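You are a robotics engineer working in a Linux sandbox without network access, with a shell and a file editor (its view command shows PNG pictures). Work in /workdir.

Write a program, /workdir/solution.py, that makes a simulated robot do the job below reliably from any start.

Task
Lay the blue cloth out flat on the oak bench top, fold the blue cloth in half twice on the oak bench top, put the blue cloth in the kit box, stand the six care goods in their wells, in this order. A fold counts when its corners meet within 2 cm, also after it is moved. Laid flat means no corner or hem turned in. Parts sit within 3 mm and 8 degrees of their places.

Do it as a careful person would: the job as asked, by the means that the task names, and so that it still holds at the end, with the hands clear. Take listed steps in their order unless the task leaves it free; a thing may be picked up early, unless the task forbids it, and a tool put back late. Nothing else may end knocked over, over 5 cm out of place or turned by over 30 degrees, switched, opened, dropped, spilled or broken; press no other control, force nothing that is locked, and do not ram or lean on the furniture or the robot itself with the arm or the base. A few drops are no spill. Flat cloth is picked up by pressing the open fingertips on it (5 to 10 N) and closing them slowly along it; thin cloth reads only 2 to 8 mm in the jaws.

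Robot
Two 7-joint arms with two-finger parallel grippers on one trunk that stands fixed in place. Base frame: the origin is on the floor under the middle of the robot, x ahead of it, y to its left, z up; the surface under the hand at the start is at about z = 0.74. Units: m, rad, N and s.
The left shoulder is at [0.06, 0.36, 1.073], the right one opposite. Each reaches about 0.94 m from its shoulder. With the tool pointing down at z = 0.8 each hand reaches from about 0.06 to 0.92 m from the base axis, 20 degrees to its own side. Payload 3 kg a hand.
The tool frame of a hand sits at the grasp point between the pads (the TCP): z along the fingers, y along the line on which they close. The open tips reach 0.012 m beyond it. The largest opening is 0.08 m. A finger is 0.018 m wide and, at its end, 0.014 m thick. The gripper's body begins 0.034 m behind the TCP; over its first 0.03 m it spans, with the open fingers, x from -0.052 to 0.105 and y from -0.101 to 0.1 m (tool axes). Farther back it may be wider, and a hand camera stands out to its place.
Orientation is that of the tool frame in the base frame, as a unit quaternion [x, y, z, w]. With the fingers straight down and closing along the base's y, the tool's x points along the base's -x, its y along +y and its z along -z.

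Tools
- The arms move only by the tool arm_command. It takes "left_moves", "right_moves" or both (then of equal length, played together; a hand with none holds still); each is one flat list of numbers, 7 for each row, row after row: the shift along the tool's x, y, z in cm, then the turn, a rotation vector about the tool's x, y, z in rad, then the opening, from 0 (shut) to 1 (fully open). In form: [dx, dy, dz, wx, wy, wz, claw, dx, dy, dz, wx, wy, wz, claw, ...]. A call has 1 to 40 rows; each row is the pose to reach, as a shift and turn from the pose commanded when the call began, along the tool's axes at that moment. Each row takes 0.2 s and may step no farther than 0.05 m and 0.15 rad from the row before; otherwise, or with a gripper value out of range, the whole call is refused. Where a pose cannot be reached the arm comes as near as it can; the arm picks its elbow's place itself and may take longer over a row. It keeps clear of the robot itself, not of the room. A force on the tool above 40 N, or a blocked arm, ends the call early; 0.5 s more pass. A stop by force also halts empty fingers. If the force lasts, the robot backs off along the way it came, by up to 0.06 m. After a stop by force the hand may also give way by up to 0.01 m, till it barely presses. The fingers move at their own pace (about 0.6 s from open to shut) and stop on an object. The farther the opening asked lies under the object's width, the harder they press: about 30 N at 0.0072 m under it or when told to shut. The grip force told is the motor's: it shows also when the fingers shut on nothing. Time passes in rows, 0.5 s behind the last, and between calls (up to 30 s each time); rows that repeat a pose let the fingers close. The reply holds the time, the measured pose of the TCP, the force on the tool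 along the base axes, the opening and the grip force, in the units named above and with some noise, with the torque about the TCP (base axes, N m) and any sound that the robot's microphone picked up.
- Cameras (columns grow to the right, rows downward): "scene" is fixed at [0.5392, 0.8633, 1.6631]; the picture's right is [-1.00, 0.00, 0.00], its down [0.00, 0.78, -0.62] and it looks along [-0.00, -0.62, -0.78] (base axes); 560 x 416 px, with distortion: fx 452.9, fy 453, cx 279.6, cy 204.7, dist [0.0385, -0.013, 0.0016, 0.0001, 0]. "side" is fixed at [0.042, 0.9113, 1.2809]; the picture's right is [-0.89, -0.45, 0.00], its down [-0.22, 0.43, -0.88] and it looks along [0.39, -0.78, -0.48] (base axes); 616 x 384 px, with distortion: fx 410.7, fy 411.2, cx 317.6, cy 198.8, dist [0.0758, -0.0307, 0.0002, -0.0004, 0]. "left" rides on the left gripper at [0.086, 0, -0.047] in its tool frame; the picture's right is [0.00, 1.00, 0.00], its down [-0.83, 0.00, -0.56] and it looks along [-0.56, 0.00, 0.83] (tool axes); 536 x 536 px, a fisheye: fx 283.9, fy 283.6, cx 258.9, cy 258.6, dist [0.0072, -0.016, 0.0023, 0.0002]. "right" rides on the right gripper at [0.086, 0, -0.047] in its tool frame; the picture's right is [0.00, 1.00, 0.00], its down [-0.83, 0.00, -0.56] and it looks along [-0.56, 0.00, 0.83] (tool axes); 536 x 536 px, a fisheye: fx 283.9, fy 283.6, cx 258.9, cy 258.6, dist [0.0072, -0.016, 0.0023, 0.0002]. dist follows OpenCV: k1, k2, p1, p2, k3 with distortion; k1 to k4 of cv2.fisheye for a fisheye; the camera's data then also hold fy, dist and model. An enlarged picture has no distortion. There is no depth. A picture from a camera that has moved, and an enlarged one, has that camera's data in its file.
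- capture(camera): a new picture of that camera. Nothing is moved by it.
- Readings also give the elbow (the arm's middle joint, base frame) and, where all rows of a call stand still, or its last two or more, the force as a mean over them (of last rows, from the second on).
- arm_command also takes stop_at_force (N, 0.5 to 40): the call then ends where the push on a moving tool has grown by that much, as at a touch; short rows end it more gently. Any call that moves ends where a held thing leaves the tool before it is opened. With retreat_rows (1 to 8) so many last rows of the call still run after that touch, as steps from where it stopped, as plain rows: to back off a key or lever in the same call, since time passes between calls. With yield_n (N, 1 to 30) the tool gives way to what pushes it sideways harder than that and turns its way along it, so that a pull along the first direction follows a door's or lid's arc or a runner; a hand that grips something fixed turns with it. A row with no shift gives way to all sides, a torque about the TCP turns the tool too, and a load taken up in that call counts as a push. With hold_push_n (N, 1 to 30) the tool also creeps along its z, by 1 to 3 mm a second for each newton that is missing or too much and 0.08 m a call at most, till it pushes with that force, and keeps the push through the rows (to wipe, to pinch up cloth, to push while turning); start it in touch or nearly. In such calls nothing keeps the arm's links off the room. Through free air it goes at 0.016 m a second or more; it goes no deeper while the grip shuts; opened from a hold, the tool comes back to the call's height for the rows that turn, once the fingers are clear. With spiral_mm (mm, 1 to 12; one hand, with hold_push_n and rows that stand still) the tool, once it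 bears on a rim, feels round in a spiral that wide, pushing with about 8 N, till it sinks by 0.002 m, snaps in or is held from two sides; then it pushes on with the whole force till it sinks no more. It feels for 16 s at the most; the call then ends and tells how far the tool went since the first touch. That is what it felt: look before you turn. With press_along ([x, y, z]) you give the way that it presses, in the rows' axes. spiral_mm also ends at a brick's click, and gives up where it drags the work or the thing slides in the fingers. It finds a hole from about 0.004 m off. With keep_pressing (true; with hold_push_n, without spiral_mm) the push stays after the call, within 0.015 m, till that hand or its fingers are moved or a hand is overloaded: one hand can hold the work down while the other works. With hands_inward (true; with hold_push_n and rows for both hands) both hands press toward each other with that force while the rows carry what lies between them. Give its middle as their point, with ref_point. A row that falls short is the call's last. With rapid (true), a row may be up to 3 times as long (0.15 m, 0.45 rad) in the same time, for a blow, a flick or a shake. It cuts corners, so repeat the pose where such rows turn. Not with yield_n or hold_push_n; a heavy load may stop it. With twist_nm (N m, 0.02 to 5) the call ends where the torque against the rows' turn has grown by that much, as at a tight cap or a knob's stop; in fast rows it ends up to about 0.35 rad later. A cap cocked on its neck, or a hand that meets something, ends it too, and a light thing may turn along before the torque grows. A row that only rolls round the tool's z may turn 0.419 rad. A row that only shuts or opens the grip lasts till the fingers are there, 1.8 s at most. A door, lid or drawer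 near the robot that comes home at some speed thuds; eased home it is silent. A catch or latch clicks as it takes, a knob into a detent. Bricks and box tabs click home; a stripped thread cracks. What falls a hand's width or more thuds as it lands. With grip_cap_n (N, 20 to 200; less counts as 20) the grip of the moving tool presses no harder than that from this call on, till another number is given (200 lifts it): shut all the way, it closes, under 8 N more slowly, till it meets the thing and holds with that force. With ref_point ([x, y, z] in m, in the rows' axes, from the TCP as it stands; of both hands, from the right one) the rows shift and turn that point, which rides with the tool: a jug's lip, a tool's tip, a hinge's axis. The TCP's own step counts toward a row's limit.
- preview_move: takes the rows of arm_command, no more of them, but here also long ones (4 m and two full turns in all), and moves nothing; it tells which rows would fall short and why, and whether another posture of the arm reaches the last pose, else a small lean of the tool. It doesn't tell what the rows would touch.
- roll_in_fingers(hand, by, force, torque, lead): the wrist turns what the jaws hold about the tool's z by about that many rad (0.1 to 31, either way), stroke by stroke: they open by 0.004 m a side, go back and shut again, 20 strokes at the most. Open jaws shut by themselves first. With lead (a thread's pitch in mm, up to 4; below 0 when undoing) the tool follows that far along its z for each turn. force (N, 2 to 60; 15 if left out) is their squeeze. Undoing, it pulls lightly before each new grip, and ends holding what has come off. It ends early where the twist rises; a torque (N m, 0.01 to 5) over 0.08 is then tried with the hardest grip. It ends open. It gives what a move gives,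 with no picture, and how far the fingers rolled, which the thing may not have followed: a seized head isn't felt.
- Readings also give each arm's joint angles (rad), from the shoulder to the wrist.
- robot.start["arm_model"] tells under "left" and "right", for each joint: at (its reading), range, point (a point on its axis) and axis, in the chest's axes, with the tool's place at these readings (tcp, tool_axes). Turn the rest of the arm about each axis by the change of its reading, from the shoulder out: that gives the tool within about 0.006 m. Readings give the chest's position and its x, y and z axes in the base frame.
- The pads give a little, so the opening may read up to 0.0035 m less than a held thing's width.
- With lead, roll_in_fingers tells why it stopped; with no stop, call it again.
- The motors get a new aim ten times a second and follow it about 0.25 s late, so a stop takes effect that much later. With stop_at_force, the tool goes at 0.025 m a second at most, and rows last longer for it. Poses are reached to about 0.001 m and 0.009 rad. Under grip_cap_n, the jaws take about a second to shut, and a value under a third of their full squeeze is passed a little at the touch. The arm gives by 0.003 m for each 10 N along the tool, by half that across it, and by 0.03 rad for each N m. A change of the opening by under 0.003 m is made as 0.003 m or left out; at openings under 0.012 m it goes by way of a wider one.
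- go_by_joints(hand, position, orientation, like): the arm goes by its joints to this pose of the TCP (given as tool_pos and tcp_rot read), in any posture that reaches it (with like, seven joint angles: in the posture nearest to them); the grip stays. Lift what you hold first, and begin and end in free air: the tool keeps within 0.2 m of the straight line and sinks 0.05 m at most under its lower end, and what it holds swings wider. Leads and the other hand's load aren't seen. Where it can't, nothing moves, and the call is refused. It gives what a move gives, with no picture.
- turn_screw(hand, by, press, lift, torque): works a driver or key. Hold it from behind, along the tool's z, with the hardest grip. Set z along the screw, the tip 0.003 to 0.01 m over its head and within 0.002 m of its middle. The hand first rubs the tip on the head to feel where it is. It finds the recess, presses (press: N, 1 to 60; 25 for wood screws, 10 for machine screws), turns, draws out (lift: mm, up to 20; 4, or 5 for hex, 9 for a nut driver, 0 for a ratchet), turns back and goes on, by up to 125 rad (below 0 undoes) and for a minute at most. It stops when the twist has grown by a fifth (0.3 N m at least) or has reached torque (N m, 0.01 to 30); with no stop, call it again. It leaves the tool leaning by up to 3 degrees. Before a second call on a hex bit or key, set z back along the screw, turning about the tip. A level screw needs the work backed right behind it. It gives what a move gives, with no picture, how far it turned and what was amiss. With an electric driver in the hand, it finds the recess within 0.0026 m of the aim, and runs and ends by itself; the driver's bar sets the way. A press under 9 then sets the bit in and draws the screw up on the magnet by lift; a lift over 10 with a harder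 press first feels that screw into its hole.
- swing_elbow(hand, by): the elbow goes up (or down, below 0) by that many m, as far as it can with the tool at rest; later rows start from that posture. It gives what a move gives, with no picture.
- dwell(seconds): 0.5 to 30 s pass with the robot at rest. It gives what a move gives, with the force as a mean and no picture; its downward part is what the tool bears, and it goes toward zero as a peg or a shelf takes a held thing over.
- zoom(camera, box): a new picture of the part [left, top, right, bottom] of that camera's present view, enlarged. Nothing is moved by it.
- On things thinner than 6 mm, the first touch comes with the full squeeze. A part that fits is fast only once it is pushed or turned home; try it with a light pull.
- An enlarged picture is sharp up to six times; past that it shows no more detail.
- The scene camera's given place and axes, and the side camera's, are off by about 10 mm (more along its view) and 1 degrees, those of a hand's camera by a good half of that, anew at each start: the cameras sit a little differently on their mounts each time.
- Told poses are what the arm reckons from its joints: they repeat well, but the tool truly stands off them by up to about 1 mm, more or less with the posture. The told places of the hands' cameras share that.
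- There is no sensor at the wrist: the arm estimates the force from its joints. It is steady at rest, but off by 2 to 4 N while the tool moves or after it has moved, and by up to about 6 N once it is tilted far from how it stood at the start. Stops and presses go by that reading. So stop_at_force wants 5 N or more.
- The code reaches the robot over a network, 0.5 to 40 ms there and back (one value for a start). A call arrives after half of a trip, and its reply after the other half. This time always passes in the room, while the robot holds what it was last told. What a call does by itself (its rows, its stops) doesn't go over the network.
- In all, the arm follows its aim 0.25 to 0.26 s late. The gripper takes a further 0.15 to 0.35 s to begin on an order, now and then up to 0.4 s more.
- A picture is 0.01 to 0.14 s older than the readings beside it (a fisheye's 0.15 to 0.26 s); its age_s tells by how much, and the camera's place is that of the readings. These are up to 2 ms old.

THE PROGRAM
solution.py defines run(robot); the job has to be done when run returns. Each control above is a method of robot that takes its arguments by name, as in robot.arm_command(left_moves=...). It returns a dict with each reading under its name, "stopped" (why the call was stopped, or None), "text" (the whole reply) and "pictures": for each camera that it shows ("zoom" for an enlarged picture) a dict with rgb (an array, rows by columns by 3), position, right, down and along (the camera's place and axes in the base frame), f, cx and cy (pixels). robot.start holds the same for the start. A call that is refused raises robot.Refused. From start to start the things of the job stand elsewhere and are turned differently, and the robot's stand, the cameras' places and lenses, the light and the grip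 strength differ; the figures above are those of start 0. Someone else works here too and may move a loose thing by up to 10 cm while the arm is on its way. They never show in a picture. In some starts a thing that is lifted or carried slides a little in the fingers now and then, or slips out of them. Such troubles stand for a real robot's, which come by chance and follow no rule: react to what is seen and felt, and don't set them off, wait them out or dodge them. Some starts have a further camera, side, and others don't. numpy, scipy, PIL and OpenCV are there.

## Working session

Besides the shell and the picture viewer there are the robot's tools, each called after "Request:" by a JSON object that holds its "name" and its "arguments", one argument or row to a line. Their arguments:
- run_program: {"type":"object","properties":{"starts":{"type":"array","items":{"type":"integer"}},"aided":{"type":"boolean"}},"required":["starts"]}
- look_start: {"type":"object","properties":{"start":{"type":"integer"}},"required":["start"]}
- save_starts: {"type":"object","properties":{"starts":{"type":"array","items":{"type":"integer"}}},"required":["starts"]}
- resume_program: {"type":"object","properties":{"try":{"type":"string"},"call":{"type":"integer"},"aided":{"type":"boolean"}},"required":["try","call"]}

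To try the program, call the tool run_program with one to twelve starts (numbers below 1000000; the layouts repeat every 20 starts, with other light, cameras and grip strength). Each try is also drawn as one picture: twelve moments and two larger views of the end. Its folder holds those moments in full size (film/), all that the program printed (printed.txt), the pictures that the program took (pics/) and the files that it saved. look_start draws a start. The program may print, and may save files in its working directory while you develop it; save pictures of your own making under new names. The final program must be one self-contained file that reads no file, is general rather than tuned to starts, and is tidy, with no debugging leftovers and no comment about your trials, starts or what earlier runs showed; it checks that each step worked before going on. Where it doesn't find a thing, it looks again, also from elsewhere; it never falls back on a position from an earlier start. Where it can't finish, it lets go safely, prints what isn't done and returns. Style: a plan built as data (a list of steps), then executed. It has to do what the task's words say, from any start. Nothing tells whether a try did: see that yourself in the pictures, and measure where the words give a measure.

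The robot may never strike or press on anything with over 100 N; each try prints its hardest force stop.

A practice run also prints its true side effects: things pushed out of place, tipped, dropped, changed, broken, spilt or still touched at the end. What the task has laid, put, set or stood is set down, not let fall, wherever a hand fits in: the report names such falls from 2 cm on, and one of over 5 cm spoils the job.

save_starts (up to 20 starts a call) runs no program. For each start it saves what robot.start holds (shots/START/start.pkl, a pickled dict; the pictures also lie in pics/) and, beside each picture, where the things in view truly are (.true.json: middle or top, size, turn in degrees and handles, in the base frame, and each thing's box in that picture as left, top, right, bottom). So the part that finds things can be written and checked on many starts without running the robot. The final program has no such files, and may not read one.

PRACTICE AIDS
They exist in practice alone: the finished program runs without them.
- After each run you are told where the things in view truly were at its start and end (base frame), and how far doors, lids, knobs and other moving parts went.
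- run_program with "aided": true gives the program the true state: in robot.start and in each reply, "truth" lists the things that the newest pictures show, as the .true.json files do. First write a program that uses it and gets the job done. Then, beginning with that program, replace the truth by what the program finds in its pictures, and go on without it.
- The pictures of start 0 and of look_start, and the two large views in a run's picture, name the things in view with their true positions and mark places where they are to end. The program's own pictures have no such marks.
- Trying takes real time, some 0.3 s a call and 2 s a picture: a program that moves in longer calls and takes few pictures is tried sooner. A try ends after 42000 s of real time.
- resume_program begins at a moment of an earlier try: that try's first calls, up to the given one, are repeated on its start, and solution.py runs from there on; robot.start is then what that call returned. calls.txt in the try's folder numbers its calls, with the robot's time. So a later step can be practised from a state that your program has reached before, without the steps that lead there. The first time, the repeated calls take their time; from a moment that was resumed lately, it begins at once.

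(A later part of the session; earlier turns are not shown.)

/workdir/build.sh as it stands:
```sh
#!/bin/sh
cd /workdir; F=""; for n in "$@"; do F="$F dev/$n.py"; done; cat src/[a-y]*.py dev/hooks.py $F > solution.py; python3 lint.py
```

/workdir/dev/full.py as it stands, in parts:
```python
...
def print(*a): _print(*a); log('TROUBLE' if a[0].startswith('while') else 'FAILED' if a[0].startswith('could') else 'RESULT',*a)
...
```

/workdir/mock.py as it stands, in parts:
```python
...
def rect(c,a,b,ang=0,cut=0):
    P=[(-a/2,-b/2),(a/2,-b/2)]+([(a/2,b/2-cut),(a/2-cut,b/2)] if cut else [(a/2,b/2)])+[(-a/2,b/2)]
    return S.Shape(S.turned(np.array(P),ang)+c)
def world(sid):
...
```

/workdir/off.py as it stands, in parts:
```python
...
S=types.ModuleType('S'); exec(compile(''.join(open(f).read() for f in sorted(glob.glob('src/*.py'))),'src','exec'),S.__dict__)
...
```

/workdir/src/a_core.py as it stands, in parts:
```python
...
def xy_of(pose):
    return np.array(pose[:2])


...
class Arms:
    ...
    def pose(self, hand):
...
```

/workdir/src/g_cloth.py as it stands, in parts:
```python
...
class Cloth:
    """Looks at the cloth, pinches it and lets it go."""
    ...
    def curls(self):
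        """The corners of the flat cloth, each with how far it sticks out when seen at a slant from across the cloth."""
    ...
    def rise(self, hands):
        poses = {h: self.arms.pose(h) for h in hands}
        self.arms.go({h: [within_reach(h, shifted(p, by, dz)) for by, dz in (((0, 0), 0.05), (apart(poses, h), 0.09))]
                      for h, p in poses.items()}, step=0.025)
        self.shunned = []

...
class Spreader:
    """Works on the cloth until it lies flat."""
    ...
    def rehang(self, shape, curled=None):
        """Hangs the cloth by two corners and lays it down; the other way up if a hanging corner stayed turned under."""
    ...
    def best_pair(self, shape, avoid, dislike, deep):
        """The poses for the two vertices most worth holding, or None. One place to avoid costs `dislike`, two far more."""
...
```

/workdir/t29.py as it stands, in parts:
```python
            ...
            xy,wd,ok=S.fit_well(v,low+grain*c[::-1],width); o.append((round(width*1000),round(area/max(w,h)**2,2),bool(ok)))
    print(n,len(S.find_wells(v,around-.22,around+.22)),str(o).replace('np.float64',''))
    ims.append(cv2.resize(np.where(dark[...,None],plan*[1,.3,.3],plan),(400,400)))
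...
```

View /workdir/runs/064_start54/film.png

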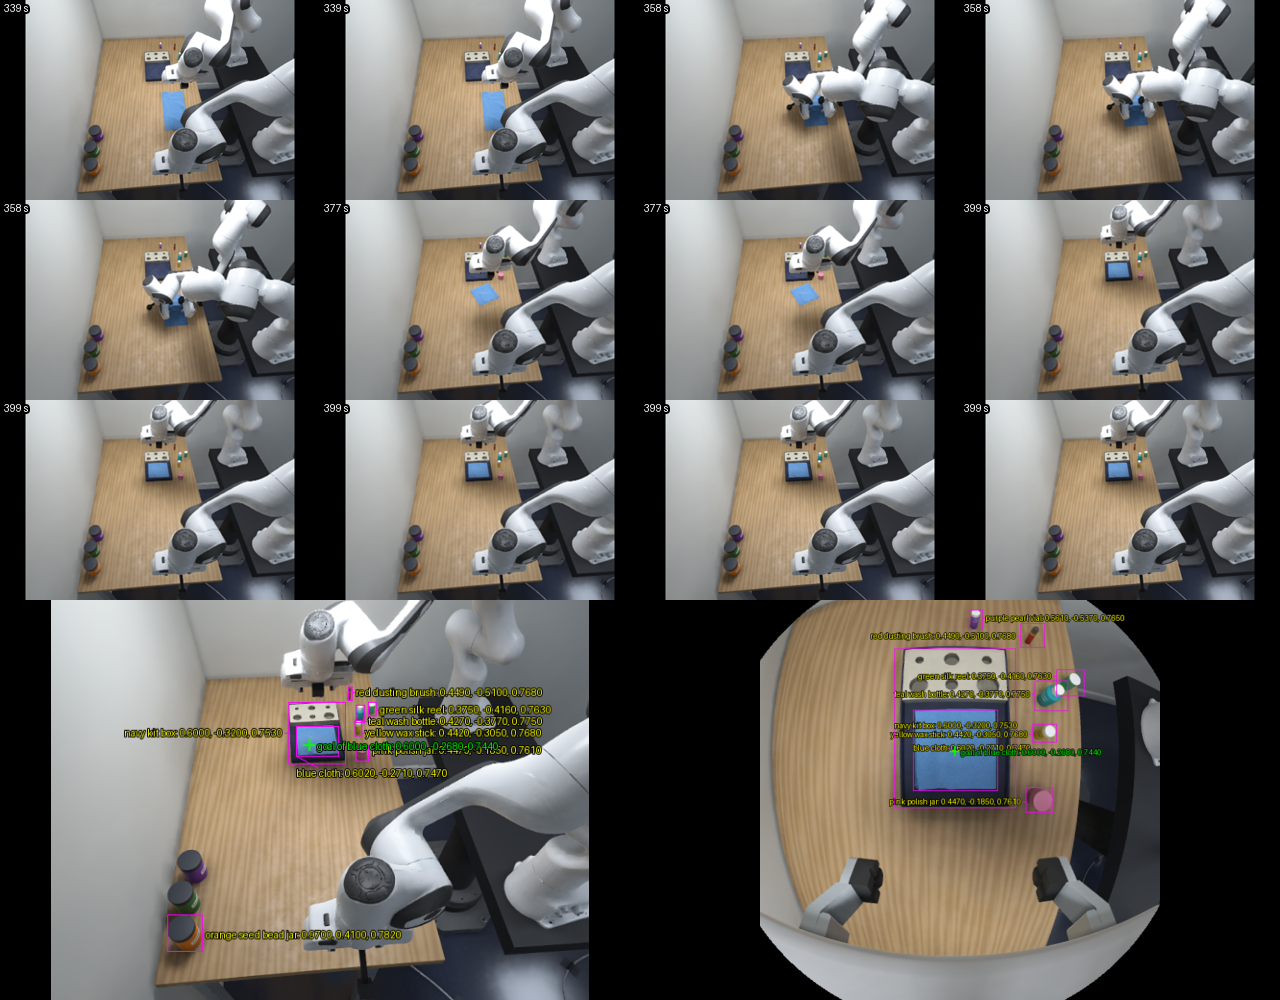

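```bash
cd /workdir && sed -i 's/for by, dz in (((0, 0), 0.05), (apart(poses, h), 0.09))/for by, dz in (((0, 0), 0.07), (apart(poses, h), 0.10))/' src/g_cloth.py && grep -n "(0, 0), 0.07" src/g_cloth.py && ./build.sh res full && python3 -c "print('limit=100\n'*12,end='')" > queue.txt && cat > t58.py <<'EOF'
from mock import *
for sid in (0,5,12,16):
    R,a,room=world(sid); C=S.Cloth(a,room); Sp=S.Spreader(C); w=room.work; R.tag='c'
    W=rect(w,.284,.284,.05); C.shape=W; C.outline_in=lambda v:W
    r=C.curls(); print(sid,[(round(v,4),c) for v,c in r],a.pose('left'),R.bad,R.near)
    for v,c in r[::3]:
        P=Sp.best_pair(W,[2*W.centre-c],3.0,False); print(c,[S.xy_of(p) for p in P.values()])
    Sp.rehang(W,curled=c); print(Sp.held,R.bad)
EOF
timeout 300 python3 t58.py 2>&1 | sed 's/np.float64//g' | cut -c1-330
```

```text
149:        self.arms.go({h: [within_reach(h, shifted(p, by, dz)) for by, dz in (((0, 0), 0.07), (apart(poses, h), 0.10))]
attr? room min
attr? goods get
unused start_id
unused thing
unused rebuild
0 [(-0.0, array([ 0.42, -0.07], dtype=float32)), (-0.0, array([ 0.7 , -0.05], dtype=float32)), (0.0, array([0.68, 0.23], dtype=float32)), (-0.0, array([0.4 , 0.21], dtype=float32))] Pose(x=(0.55), y=(0.3421182), z=(0.935086), yaw=-1.57079934685541, lean_x=(-6.795160948536475e-07), lean_y=(-0.4500016418909174), gap=0.08) [] {'c':
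[ 0.42 -0.07] [array([0.42, 0.2 ]), array([ 0.43, -0.05])]
[0.4  0.21] [array([0.42, 0.2 ]), array([ 0.43, -0.05])]
[array([0.42, 0.23]), array([ 0.42, -0.07])] []
5 [(-0.0, array([0.42, 0.02], dtype=float32)), (-0.0, array([0.7 , 0.03], dtype=float32)), (0.0, array([0.68, 0.32], dtype=float32)), (-0.0, array([0.4, 0.3], dtype=float32))] Pose(x=(0.55), y=(0.4306181), z=(0.935086), yaw=-1.5707993468554102, lean_x=(-6.795160948536475e-07), lean_y=(-0.4500016418909174), gap=0.08) [] {'c': (0.
[0.42 0.02] [array([0.42, 0.29]), array([0.43, 0.04])]
[0.4 0.3] [array([0.42, 0.29]), array([0.43, 0.04])]
[array([0.42, 0.32]), array([0.42, 0.02])] []
12 [(0.0, array([ 0.49, -0.03], dtype=float32)), (0.0, array([ 0.77, -0.02], dtype=float32)), (-0.0, array([0.76, 0.27], dtype=float32)), (-0.0, array([0.47, 0.25], dtype=float32))] Pose(x=(0.6225), y=(0.3806182), z=(0.935086), yaw=-1.5707993468554102, lean_x=(-6.795160948536475e-07), lean_y=(-0.4500016418909174), gap=0.08) [] {
[ 0.49 -0.03] [array([0.49, 0.24]), array([ 0.51, -0.01])]
[0.47 0.25] [array([0.49, 0.24]), array([ 0.51, -0.01])]
[array([0.49, 0.27]), array([ 0.5 , -0.03])] []
16 [(-0.0, array([ 0.42, -0.07], dtype=float32)), (-0.0, array([ 0.7 , -0.05], dtype=float32)), (0.0, array([0.68, 0.23], dtype=float32)), (-0.0, array([0.4 , 0.21], dtype=float32))] Pose(x=(0.55), y=(0.3421182), z=(0.935086), yaw=-1.57079934685541, lean_x=(-6.795160948536475e-07), lean_y=(-0.4500016418909174), gap=0.08) [] {'c'
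[ 0.42 -0.07] [array([0.42, 0.2 ]), array([ 0.43, -0.05])]
[0.4  0.21] [array([0.42, 0.2 ]), array([ 0.43, -0.05])]
[array([0.42, 0.23]), array([ 0.42, -0.07])] []
```

Request:
{"name": "run_program", "arguments": {
  "starts": [100,101,102,103,105,108,111,112,113,116,117,119],
  "aided": true
}}

```text
start 100: the program ran to its end; ended at 757 s after 357 calls; force stops 0; side effects: none; picture: runs/065_start100/film.png
truly, at the start (base frame, m): blue cloth middle [0.616, 0.327, 0.76], its own corners [[0.531, 0.369, 0.746], [0.606, 0.312, 0.741], [0.586, 0.267, 0.743], [0.659, 0.414, 0.741]], 24% lying open; oak bench top top [0.69, -0.04, 0.74], turned -90.0 degrees; kit box top [0.6, -0.218, 0.744], turned -90.0 degrees; teal wash bottle middle [0.465, -0.134, 0.775], turned -50.0 degrees; yellow wax stick middle [0.522, -0.01, 0.768], turned 143.0 degrees; pink polish jar middle [0.406, -0.254, 0.761], turned -122.0 degrees; red dusting brush middle [0.379, -0.425, 0.768], turned 6.0 degrees; green silk reel middle [0.481, -0.507, 0.763], turned 149.0 degrees; purple pearl vial middle [0.374, -0.196, 0.765], turned 101.0 degrees; navy kit box middle [0.6, -0.27, 0.753], turned -90.0 degrees
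truly, at the end (base frame, m): blue cloth middle [0.575, -0.004, 0.744], its own corners [[0.595, 0.096, 0.749], [0.61, 0.076, 0.742], [0.619, 0.074, 0.745], [0.603, 0.089, 0.752]], 27% lying open; oak bench top top [0.69, -0.04, 0.74], turned -90.0 degrees; kit box top [0.6, -0.218, 0.744], turned -90.0 degrees; teal wash bottle middle [0.761, -0.378, 0.775], turned -80.0 degrees; yellow wax stick middle [0.612, -0.489, 0.768], turned 92.0 degrees; pink polish jar middle [0.406, -0.254, 0.761], turned -122.0 degrees; red dusting brush middle [0.379, -0.425, 0.768], turned 6.0 degrees; green silk reel middle [0.481, -0.507, 0.763], turned 149.0 degrees; purple pearl vial middle [0.374, -0.196, 0.765], turned 101.0 degrees; navy kit box middle [0.6, -0.27, 0.753], turned -90.0 degrees
while spreading the cloth: the cloth is not in the fingers
could not fold the cloth in half again: the quarters do not lie on each other

start 101: the program ran to its end; ended at 1155 s after 678 calls; force stops 0; side effects: kit reel on the floor; picture: runs/065_start101/film.png
truly, at the start (base frame, m): blue cloth middle [0.677, 0.165, 0.76], its own corners [[0.602, 0.235, 0.744], [0.647, 0.173, 0.743], [0.642, 0.098, 0.772], [0.762, 0.228, 0.741]], 25% lying open; oak bench top top [0.74, -0.14, 0.74], turned -90.0 degrees; kit box top [0.65, -0.318, 0.744], turned -90.0 degrees; teal wash bottle middle [0.498, -0.26, 0.775], turned -16.0 degrees; yellow wax stick middle [0.443, -0.365, 0.768], turned 30.0 degrees; pink polish jar middle [0.594, -0.109, 0.761], turned 7.0 degrees; red dusting brush middle [0.512, -0.447, 0.768], turned 33.0 degrees; green silk reel middle [0.418, -0.279, 0.763], turned 161.0 degrees; purple pearl vial middle [0.568, -0.182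, 0.765], turned 167.0 degrees; navy kit box middle [0.65, -0.37, 0.753], turned -90.0 degrees
truly, at the end (base frame, m): blue cloth middle [0.661, -0.321, 0.747], its own corners [[0.73, -0.254, 0.747], [0.729, -0.255, 0.746], [0.732, -0.26, 0.746], [0.73, -0.254, 0.751]], 27% lying open; oak bench top top [0.74, -0.14, 0.74], turned -90.0 degrees; kit box top [0.659, -0.323, 0.744], turned -94.0 degrees; teal wash bottle middle [0.715, -0.447, 0.779], turned -44.0 degrees; yellow wax stick middle [0.657, -0.443, 0.772], turned 21.0 degrees; pink polish jar middle [0.594, -0.439, 0.765], turned -29.0 degrees; red dusting brush middle [0.712, -0.498, 0.772], turned 32.0 degrees; green silk reel middle [0.041, -0.383, 0.013], turned 144.0 degrees; purple pearl vial middle [0.59, -0.491, 0.769], turned 19.0 degrees; navy kit box middle [0.656, -0.375, 0.753], turned -94.0 degrees
ed pose is now the measured one
could not stand the green silk reel in its well: the green silk reel is not to be seen
could not stand the green silk reel in its well: the green silk reel is not to be seen
could not stand the green silk reel in its well: the green silk reel is not to be seen
could not stand the green silk reel in its well: the green silk reel is not to be seen
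could not stand the purple pearl vial in its well: stopped on the way: stopped in row 5 (right hand): the held thing left the tool; the commanded pose is now the measured one
could not stand the yellow wax stick in its well: stopped on the way: stopped in row 4 (right hand): the held thing left the tool; the commanded pose is now the measured one
could not stand the teal wash bottle in its well: stopped on the way: stopped in row 5 (right hand): the held thing left the tool; the commanded pose is now the measured one
could not have every good in its well: not every good stands in its well
could not stand the green silk reel in its well: the green silk reel is not to be seen
could not stand the green silk reel in its well: the green silk reel is not to be seen
could not stand the green silk reel in its well: the green silk reel is not to be seen
could not stand the green silk reel in its well: the green silk reel is not to be seen
could not stand the green silk reel in its well: the green silk reel is not to be seen
could not have every good in its well: not every good stands in its well
could not stand the green silk reel in its well: the green silk reel is not to be seen
could not stand the green silk reel in its well: the green silk reel is not to be seen
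could not stand the green silk reel in its well: the green silk reel is not to be seen
could not stand the green silk reel in its well: the green silk reel is not to be seen
could not stand the green silk reel in its well: the green silk reel is not to be seen
could not have every good in its well: not every good stands in its well
could not stand the green silk reel in its well: the green silk reel is not to be seen
could not stand the green silk reel in its well: the green silk reel is not to be seen
could not stand the green silk reel in its well: the green silk reel is not to be seen
could not stand the green silk reel in its well: the green silk reel is not to be seen
could not stand the green silk reel in its well: the green silk reel is not to be seen
could not have every good in its well: not every good stands in its well

start 102: the program ran to its end; ended at 654 s after 300 calls; force stops 1, the hardest at 40 N; side effects: none; picture: runs/065_start102/film.png
truly, at the start (base frame, m): blue cloth middle [0.53, 0.279, 0.759], its own corners [[0.459, 0.334, 0.76], [0.521, 0.277, 0.74], [0.5, 0.222, 0.742], [0.576, 0.364, 0.741]], 26% lying open; oak bench top top [0.59, -0.09, 0.74], turned -90.0 degrees; kit box top [0.5, -0.268, 0.744], turned -90.0 degrees; teal wash bottle middle [0.283, -0.321, 0.775], turned 44.0 degrees; yellow wax stick middle [0.377, -0.058, 0.768], turned -34.0 degrees; pink polish jar middle [0.299, -0.205, 0.761], turned 108.0 degrees; red dusting brush middle [0.355, -0.404, 0.768], turned 11.0 degrees; green silk reel middle [0.36, -0.578, 0.763], turned 87.0 degrees; purple pearl vial middle [0.33, -0.513, 0.765], turned -81.0 degrees; purple seed bead jar middle [0.875, 0.23, 0.782], turned -81.0 degrees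; navy kit box middle [0.5, -0.32, 0.753], turned -90.0 degrees; green seed bead jar middle [0.885, 0.32, 0.782], turned -90.0 degrees; orange seed bead jar middle [0.87, 0.41, 0.782], turned -99.0 degrees
truly, at the end (base frame, m): blue cloth middle [0.43, 0.083, 0.75], its own corners [[0.364, 0.06, 0.746], [0.518, 0.083, 0.753], [0.515, 0.092, 0.743], [0.382, 0.088, 0.743]], 20% lying open; oak bench top top [0.59, -0.09, 0.74], turned -90.0 degrees; kit box top [0.5, -0.268, 0.744], turned -90.0 degrees; teal wash bottle middle [0.283, -0.321, 0.775], turned 44.0 degrees; yellow wax stick middle [0.511, -0.538, 0.768], turned -99.0 degrees; pink polish jar middle [0.299, -0.205, 0.761], turned 108.0 degrees; red dusting brush middle [0.355, -0.404, 0.768], turned 11.0 degrees; green silk reel middle [0.36, -0.578, 0.763], turned 87.0 degrees; purple pearl vial middle [0.33, -0.513, 0.765], turned -81.0 degrees; navy kit box middle [0.5, -0.32, 0.753], turned -90.0 degrees; orange seed bead jar middle [0.87, 0.41, 0.782], turned -99.0 degrees; green seed bead jar middle [0.885, 0.32, 0.782], turned -90.0 degrees; purple seed bead jar middle [0.875, 0.23, 0.782], turned -81.0 degrees
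could not fold the cloth in half again: the quarters do not lie on each other
could not fold the cloth in half again: the quarters do not lie on each other

start 103: the program ran to its end; ended at 719 s after 328 calls; force stops 0; side effects: none; picture: runs/065_start103/film.png
truly, at the start (base frame, m): blue cloth middle [0.566, 0.358, 0.76], its own corners [[0.463, 0.354, 0.749], [0.539, 0.319, 0.743], [0.6, 0.264, 0.757], [0.611, 0.438, 0.741]], 25% lying open; oak bench top top [0.69, 0.01, 0.74], turned -90.0 degrees; kit box top [0.6, -0.168, 0.744], turned -90.0 degrees; teal wash bottle middle [0.383, -0.354, 0.775], turned 135.0 degrees; yellow wax stick middle [0.533, -0.441, 0.768], turned 7.0 degrees; pink polish jar middle [0.516, 0.053, 0.761], turned -88.0 degrees; red dusting brush middle [0.371, -0.238, 0.768], turned -4.0 degrees; green silk reel middle [0.455, -0.262, 0.763], turned 111.0 degrees; purple pearl vial middle [0.405, -0.305, 0.765], turned -14.0 degrees; navy kit box middle [0.6, -0.22, 0.753], turned -90.0 degrees; purple seed bead jar middle [0.975, 0.33, 0.782], turned -81.0 degrees
truly, at the end (base frame, m): blue cloth middle [0.541, 0.107, 0.741], its own corners [[0.683, -0.038, 0.747], [0.402, -0.031, 0.745], [0.404, 0.252, 0.741], [0.679, 0.239, 0.744]], 97% lying open; oak bench top top [0.69, 0.01, 0.74], turned -90.0 degrees; kit box top [0.6, -0.168, 0.744], turned -90.0 degrees; teal wash bottle middle [0.383, -0.354, 0.775], turned 135.0 degrees; yellow wax stick middle [0.533, -0.441, 0.768], turned 7.0 degrees; pink polish jar middle [0.649, -0.445, 0.761], turned -138.0 degrees; red dusting brush middle [0.371, -0.238, 0.768], turned -4.0 degrees; green silk reel middle [0.455, -0.262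, 0.763], turned 111.0 degrees; purple pearl vial middle [0.405, -0.305, 0.765], turned -14.0 degrees; navy kit box middle [0.6, -0.22, 0.753], turned -90.0 degrees
could not fold the cloth in half again: the quarters do not lie on each other

start 105: the program ran to its end; ended at 621 s after 274 calls; force stops 2, the hardest at 49 N; side effects: none; picture: runs/065_start105/film.png
truly, at the start (base frame, m): blue cloth middle [0.547, 0.423, 0.757], its own corners [[0.471, 0.487, 0.746], [0.535, 0.417, 0.74], [0.527, 0.293, 0.741], [0.634, 0.503, 0.741]], 32% lying open; oak bench top top [0.64, 0.06, 0.74], turned -90.0 degrees; kit box top [0.55, -0.118, 0.744], turned -90.0 degrees; teal wash bottle middle [0.33, -0.331, 0.775], turned 81.0 degrees; yellow wax stick middle [0.417, -0.362, 0.768], turned 157.0 degrees; pink polish jar middle [0.388, -0.159, 0.761], turned -132.0 degrees; red dusting brush middle [0.49, -0.429, 0.768], turned 26.0 degrees; green silk reel middle [0.33, -0.229, 0.763], turned 24.0 degrees; purple pearl vial middle [0.412, 0.035, 0.765], turned -66.0 degrees; navy kit box middle [0.55, -0.17, 0.753], turned -90.0 degrees
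truly, at the end (base frame, m): blue cloth middle [0.545, 0.163, 0.742], its own corners [[0.685, 0.022, 0.745], [0.407, 0.03, 0.745], [0.406, 0.31, 0.742], [0.672, 0.287, 0.75]], 96% lying open; oak bench top top [0.64, 0.06, 0.74], turned -90.0 degrees; kit box top [0.55, -0.118, 0.744], turned -90.0 degrees; teal wash bottle middle [0.33, -0.331, 0.775], turned 81.0 degrees; yellow wax stick middle [0.417, -0.362, 0.768], turned 157.0 degrees; pink polish jar middle [0.388, -0.159, 0.761], turned -132.0 degrees; red dusting brush middle [0.49, -0.429, 0.768], turned 26.0 degrees; green silk reel middle [0.33, -0.229, 0.763], turned 24.0 degrees; purple pearl vial middle [0.601, -0.385, 0.765], turned -115.0 degrees; navy kit box middle [0.55, -0.17, 0.753], turned -90.0 degrees; purple seed bead jar middle [0.925, 0.38, 0.782], turned -81.0 degrees
while spreading the cloth: the cloth is not in the fingers

start 108: the program ran to its end; ended at 686 s after 319 calls; force stops 0; side effects: none; picture: runs/065_start108/film.png
truly, at the start (base frame, m): blue cloth middle [0.451, 0.435, 0.758], its own corners [[0.351, 0.44, 0.751], [0.434, 0.422, 0.741], [0.473, 0.364, 0.755], [0.446, 0.542, 0.741]], 29% lying open; oak bench top top [0.54, 0.06, 0.74], turned -90.0 degrees; kit box top [0.45, -0.118, 0.744], turned -90.0 degrees; teal wash bottle middle [0.269, 0.069, 0.775], turned 47.0 degrees; yellow wax stick middle [0.306, -0.005, 0.768], turned -146.0 degrees; pink polish jar middle [0.29, -0.191, 0.761], turned 88.0 degrees; red dusting brush middle [0.396, -0.369, 0.768], turned 3.0 degrees; green silk reel middle [0.315, -0.313, 0.763], turned 177.0 degrees; purple pearl vial middle [0.255, -0.276, 0.765], turned 146.0 degrees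; navy kit box middle [0.45, -0.17, 0.753], turned -90.0 degrees; purple seed bead jar middle [0.825, 0.38, 0.782], turned -81.0 degrees; green seed bead jar middle [0.835, 0.47, 0.782], turned -90.0 degrees
truly, at the end (base frame, m): blue cloth middle [0.561, 0.176, 0.742], its own corners [[0.427, 0.323, 0.75], [0.46, 0.084, 0.743], [0.697, 0.024, 0.744], [0.7, 0.307, 0.742]], 93% lying open; oak bench top top [0.54, 0.06, 0.74], turned -90.0 degrees; kit box top [0.45, -0.118, 0.744], turned -90.0 degrees; teal wash bottle middle [0.511, -0.392, 0.775], turned -21.0 degrees; yellow wax stick middle [0.612, -0.282, 0.768], turned 121.0 degrees; pink polish jar middle [0.29, -0.191, 0.761], turned 88.0 degrees; red dusting brush middle [0.396, -0.369, 0.768], turned 3.0 degrees; green silk reel middle [0.315, -0.313, 0.763], turned 177.0 degrees; purple pearl vial middle [0.255, -0.276, 0.765], turned 146.0 degrees; navy kit box middle [0.45, -0.17, 0.753], turned -90.0 degrees; purple seed bead jar middle [0.84, 0.384, 0.782], turned -93.0 degrees; green seed bead jar middle [0.835, 0.47, 0.782], turned -90.0 degrees; orange seed bead jar middle [0.82, 0.56, 0.782], turned -99.0 degrees
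could not fold the cloth in half again: the quarters do not lie on each other
while spreading the cloth: the cloth is not in the fingers

start 111: the program ran to its end; ended at 735 s after 354 calls; force stops 1, the hardest at 40 N; side effects: none; picture: runs/065_start111/film.png
truly, at the start (base frame, m): blue cloth middle [0.533, 0.17, 0.757], its own corners [[0.439, 0.212, 0.746], [0.51, 0.169, 0.742], [0.549, 0.03, 0.742], [0.609, 0.223, 0.741]], 31% lying open; oak bench top top [0.64, -0.14, 0.74], turned -90.0 degrees; kit box top [0.55, -0.318, 0.744], turned -90.0 degrees; teal wash bottle middle [0.34, -0.265, 0.775], turned -128.0 degrees; yellow wax stick middle [0.327, -0.552, 0.768], turned -123.0 degrees; pink polish jar middle [0.409, -0.449, 0.761], turned 142.0 degrees; red dusting brush middle [0.374, -0.387, 0.768], turned -31.0 degrees; green silk reel middle [0.375, -0.648, 0.763], turned -165.0 degrees; purple pearl vial middle [0.455, -0.073, 0.765], turned -166.0 degrees; navy kit box middle [0.55, -0.37, 0.753], turned -90.0 degrees
truly, at the end (base frame, m): blue cloth middle [0.481, 0.039, 0.749], its own corners [[0.572, 0.025, 0.744], [0.418, 0.167, 0.754], [0.405, 0.169, 0.746], [0.582, 0.05, 0.748]], 30% lying open; oak bench top top [0.64, -0.14, 0.74], turned -90.0 degrees; kit box top [0.55, -0.318, 0.744], turned -90.0 degrees; teal wash bottle middle [0.34, -0.265, 0.775], turned -128.0 degrees; yellow wax stick middle [0.327, -0.552, 0.768], turned -123.0 degrees; pink polish jar middle [0.409, -0.449, 0.761], turned 142.0 degrees; red dusting brush middle [0.374, -0.387, 0.768], turned -31.0 degrees; green silk reel middle [0.375, -0.648, 0.763], turned -165.0 degrees; purple pearl vial middle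 [0.49, -0.59, 0.765], turned 130.0 degrees; navy kit box middle [0.55, -0.37, 0.753], turned -90.0 degrees; orange seed bead jar middle [0.92, 0.36, 0.782], turned -99.0 degrees
could not fold the cloth in half again: the quarters do not lie on each other

start 112: the program ran to its end; ended at 746 s after 379 calls; force stops 0; side effects: none; picture: runs/065_start112/film.png
truly, at the start (base frame, m): blue cloth middle [0.696, 0.382, 0.759], its own corners [[0.611, 0.443, 0.751], [0.672, 0.391, 0.741], [0.667, 0.324, 0.753], [0.773, 0.479, 0.741]], 32% lying open; oak bench top top [0.79, 0.01, 0.74], turned -90.0 degrees; kit box top [0.7, -0.168, 0.744], turned -90.0 degrees; teal wash bottle middle [0.643, 0.089, 0.775], turned 47.0 degrees; yellow wax stick middle [0.518, -0.219, 0.768], turned 27.0 degrees; pink polish jar middle [0.568, -0.428, 0.761], turned 144.0 degrees; red dusting brush middle [0.514, -0.387, 0.768], turned 4.0 degrees; green silk reel middle [0.552, -0.097, 0.763], turned 155.0 degrees; purple pearl vial middle [0.483, -0.304, 0.765], turned -70.0 degrees; navy kit box middle [0.7, -0.22, 0.753], turned -90.0 degrees
truly, at the end (base frame, m): blue cloth middle [0.558, 0.135, 0.745], its own corners [[0.663, 0.29, 0.742], [0.637, 0.046, 0.757], [0.537, -0.007, 0.748], [0.52, 0.244, 0.745]], 67% lying open; oak bench top top [0.79, 0.01, 0.74], turned -90.0 degrees; kit box top [0.702, -0.179, 0.744], turned -91.0 degrees; teal wash bottle middle [0.791, -0.412, 0.775], turned -48.0 degrees; yellow wax stick middle [0.518, -0.219, 0.768], turned 27.0 degrees; pink polish jar middle [0.568, -0.428, 0.761], turned 144.0 degrees; red dusting brush middle [0.514, -0.387, 0.768], turned 4.0 degrees; green silk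 reel middle [0.709, -0.441, 0.763], turned 119.0 degrees; purple pearl vial middle [0.483, -0.304, 0.765], turned -70.0 degrees; navy kit box middle [0.702, -0.231, 0.753], turned -91.0 degrees
could not get the teal wash bottle out of the cloth's way: stopped on the way: stopped in row 16 (right hand): the held thing left the tool; the commanded pose is now the measured one
could not fold the cloth in half: the cloth is not in the fingers

start 113: the program ran to its end; ended at 668 s after 309 calls; force stops 0; side effects: none; picture: runs/065_start113/film.png
truly, at the start (base frame, m): blue cloth middle [0.685, 0.319, 0.758], its own corners [[0.607, 0.379, 0.76], [0.66, 0.32, 0.741], [0.645, 0.234, 0.742], [0.757, 0.397, 0.742]], 29% lying open; oak bench top top [0.79, -0.04, 0.74], turned -90.0 degrees; kit box top [0.7, -0.218, 0.744], turned -90.0 degrees; teal wash bottle middle [0.535, -0.465, 0.775], turned 65.0 degrees; yellow wax stick middle [0.46, -0.355, 0.768], turned 57.0 degrees; pink polish jar middle [0.53, -0.217, 0.761], turned 150.0 degrees; red dusting brush middle [0.492, -0.404, 0.768], turned -17.0 degrees; green silk reel middle [0.546, -0.378, 0.763], turned -158.0 degrees; purple pearl vial middle [0.55, -0.116, 0.765], turned -31.0 degrees; navy kit box middle [0.7, -0.27, 0.753], turned -90.0 degrees
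truly, at the end (base frame, m): blue cloth middle [0.639, 0.064, 0.743], its own corners [[0.49, -0.066, 0.742], [0.522, 0.218, 0.741], [0.784, 0.194, 0.747], [0.769, -0.079, 0.756]], 92% lying open; oak bench top top [0.79, -0.04, 0.74], turned -90.0 degrees; kit box top [0.7, -0.218, 0.744], turned -90.0 degrees; teal wash bottle middle [0.535, -0.465, 0.775], turned 65.0 degrees; yellow wax stick middle [0.46, -0.355, 0.768], turned 57.0 degrees; pink polish jar middle [0.53, -0.217, 0.761], turned 150.0 degrees; red dusting brush middle [0.492, -0.404, 0.768], turned -17.0 degrees; green silk reel middle [0.546, -0.378, 0.763], turned -158.0 degrees; purple pearl vial middle [0.65, -0.49, 0.765], turned -48.0 degrees; navy kit box middle [0.7, -0.27, 0.753], turned -90.0 degrees
while spreading the cloth: the cloth is not in the fingers
could not fold the cloth in half again: the quarters do not lie on each other
while spreading the cloth: the cloth is not in the fingers

start 116: the program ran to its end; ended at 693 s after 320 calls; force stops 0; side effects: none; picture: runs/065_start116/film.png
truly, at the start (base frame, m): blue cloth middle [0.58, 0.122, 0.759], its own corners [[0.49, 0.161, 0.746], [0.555, 0.113, 0.741], [0.558, 0.06, 0.741], [0.643, 0.226, 0.742]], 28% lying open; oak bench top top [0.64, -0.19, 0.74], turned -90.0 degrees; kit box top [0.55, -0.368, 0.744], turned -90.0 degrees; teal wash bottle middle [0.397, -0.269, 0.775], turned -92.0 degrees; yellow wax stick middle [0.33, -0.369, 0.768], turned 71.0 degrees; pink polish jar middle [0.39, -0.493, 0.761], turned 126.0 degrees; red dusting brush middle [0.488, -0.602, 0.768], turned -29.0 degrees; green silk reel middle [0.382, -0.63, 0.763], turned -2.0 degrees; purple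 pearl vial middle [0.423, -0.76, 0.765], turned -21.0 degrees; navy kit box middle [0.55, -0.42, 0.753], turned -90.0 degrees
truly, at the end (base frame, m): blue cloth middle [0.543, 0.079, 0.742], its own corners [[0.684, 0.222, 0.742], [0.676, -0.063, 0.741], [0.406, -0.06, 0.756], [0.406, 0.212, 0.745]], 96% lying open; oak bench top top [0.64, -0.19, 0.74], turned -90.0 degrees; kit box top [0.55, -0.368, 0.744], turned -90.0 degrees; teal wash bottle middle [0.397, -0.269, 0.775], turned -92.0 degrees; yellow wax stick middle [0.33, -0.369, 0.768], turned 71.0 degrees; pink polish jar middle [0.39, -0.493, 0.761], turned 126.0 degrees; red dusting brush middle [0.488, -0.602, 0.768], turned -29.0 degrees; green silk reel middle [0.382, -0.63, 0.763], turned -2.0 degrees; purple pearl vial middle [0.423, -0.76, 0.765], turned -21.0 degrees; navy kit box middle [0.55, -0.42, 0.753], turned -90.0 degrees; orange seed bead jar middle [0.92, 0.31, 0.782], turned -99.0 degrees
while spreading the cloth: the cloth is not in the fingers
while spreading the cloth: the cloth is not in the fingers

start 117: the program ran to its end; ended at 671 s after 308 calls; force stops 2, the hardest at 40 N; side effects: none; picture: runs/065_start117/film.png
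truly, at the start (base frame, m): blue cloth middle [0.541, 0.432, 0.757], its own corners [[0.441, 0.451, 0.766], [0.514, 0.42, 0.742], [0.547, 0.33, 0.755], [0.595, 0.526, 0.741]], 27% lying open; oak bench top top [0.64, 0.06, 0.74], turned -90.0 degrees; kit box top [0.55, -0.118, 0.744], turned -90.0 degrees; teal wash bottle middle [0.382, -0.184, 0.775], turned -36.0 degrees; yellow wax stick middle [0.518, -0.381, 0.768], turned 64.0 degrees; pink polish jar middle [0.429, 0.098, 0.761], turned 82.0 degrees; red dusting brush middle [0.475, -0.379, 0.768], turned -8.0 degrees; green silk reel middle [0.386, -0.44, 0.763], turned -28.0 degrees; purple pearl vial middle [0.439, -0.375, 0.765], turned 109.0 degrees; navy kit box middle [0.55, -0.17, 0.753], turned -90.0 degrees
truly, at the end (base frame, m): blue cloth middle [0.48, 0.133, 0.743], its own corners [[0.374, 0.004, 0.741], [0.378, 0.244, 0.741], [0.599, 0.285, 0.755], [0.626, 0.011, 0.744]], 86% lying open; oak bench top top [0.64, 0.06, 0.74], turned -90.0 degrees; kit box top [0.55, -0.118, 0.744], turned -90.0 degrees; teal wash bottle middle [0.382, -0.184, 0.775], turned -36.0 degrees; yellow wax stick middle [0.518, -0.381, 0.768], turned 64.0 degrees; pink polish jar middle [0.631, -0.391, 0.761], turned 28.0 degrees; red dusting brush middle [0.475, -0.379, 0.768], turned -8.0 degrees; green silk reel middle [0.386, -0.44, 0.763], turned -28.0 degrees; purple pearl vial middle [0.439, -0.375, 0.765], turned 109.0 degrees; navy kit box middle [0.55, -0.17, 0.753], turned -90.0 degrees; purple seed bead jar middle [0.925, 0.38, 0.782], turned -81.0 degrees
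could not fold the cloth in half again: the quarters do not lie on each other
while spreading the cloth: the cloth is not in the fingers
while spreading the cloth: the cloth is not in the fingers

start 119: the program ran to its end; ended at 630 s after 276 calls; force stops 0; side effects: none; picture: runs/065_start119/film.png
truly, at the start (base frame, m): blue cloth middle [0.611, 0.202, 0.758], its own corners [[0.538, 0.257, 0.745], [0.604, 0.197, 0.741], [0.569, 0.162, 0.75], [0.68, 0.276, 0.741]], 25% lying open; oak bench top top [0.64, -0.09, 0.74], turned -90.0 degrees; kit box top [0.55, -0.268, 0.744], turned -90.0 degrees; teal wash bottle middle [0.343, -0.332, 0.775], turned 171.0 degrees; yellow wax stick middle [0.415, -0.397, 0.768], turned -124.0 degrees; pink polish jar middle [0.356, -0.255, 0.761], turned 15.0 degrees; red dusting brush middle [0.393, -0.468, 0.768], turned 23.0 degrees; green silk reel middle [0.34, -0.553, 0.763], turned 96.0 degrees; purple pearl vial middle [0.439, -0.517, 0.765], turned -50.0 degrees; navy kit box middle [0.55, -0.32, 0.753], turned -90.0 degrees
truly, at the end (base frame, m): blue cloth middle [0.552, -0.265, 0.749], its own corners [[0.6, -0.177, 0.748], [0.619, -0.212, 0.76], [0.612, -0.195, 0.748], [0.6, -0.182, 0.747]], 27% lying open; oak bench top top [0.64, -0.09, 0.74], turned -90.0 degrees; kit box top [0.55, -0.268, 0.744], turned -90.0 degrees; teal wash bottle middle [0.343, -0.332, 0.775], turned 171.0 degrees; yellow wax stick middle [0.415, -0.397, 0.768], turned -124.0 degrees; pink polish jar middle [0.356, -0.255, 0.761], turned 15.0 degrees; red dusting brush middle [0.393, -0.468, 0.768], turned 23.0 degrees; green silk reel middle [0.34, -0.553, 0.763], turned 96.0 degrees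; purple pearl vial middle [0.439, -0.517, 0.765], turned -50.0 degrees; navy kit box middle [0.55, -0.32, 0.753], turned -90.0 degrees; orange seed bead jar middle [0.92, 0.41, 0.782], turned -99.0 degrees; green seed bead jar middle [0.935, 0.32, 0.782], turned -90.0 degrees
could not fold the cloth in half again: the quarters do not lie on each other
could not put the cloth in the kit box: the cloth is not inside the box
```

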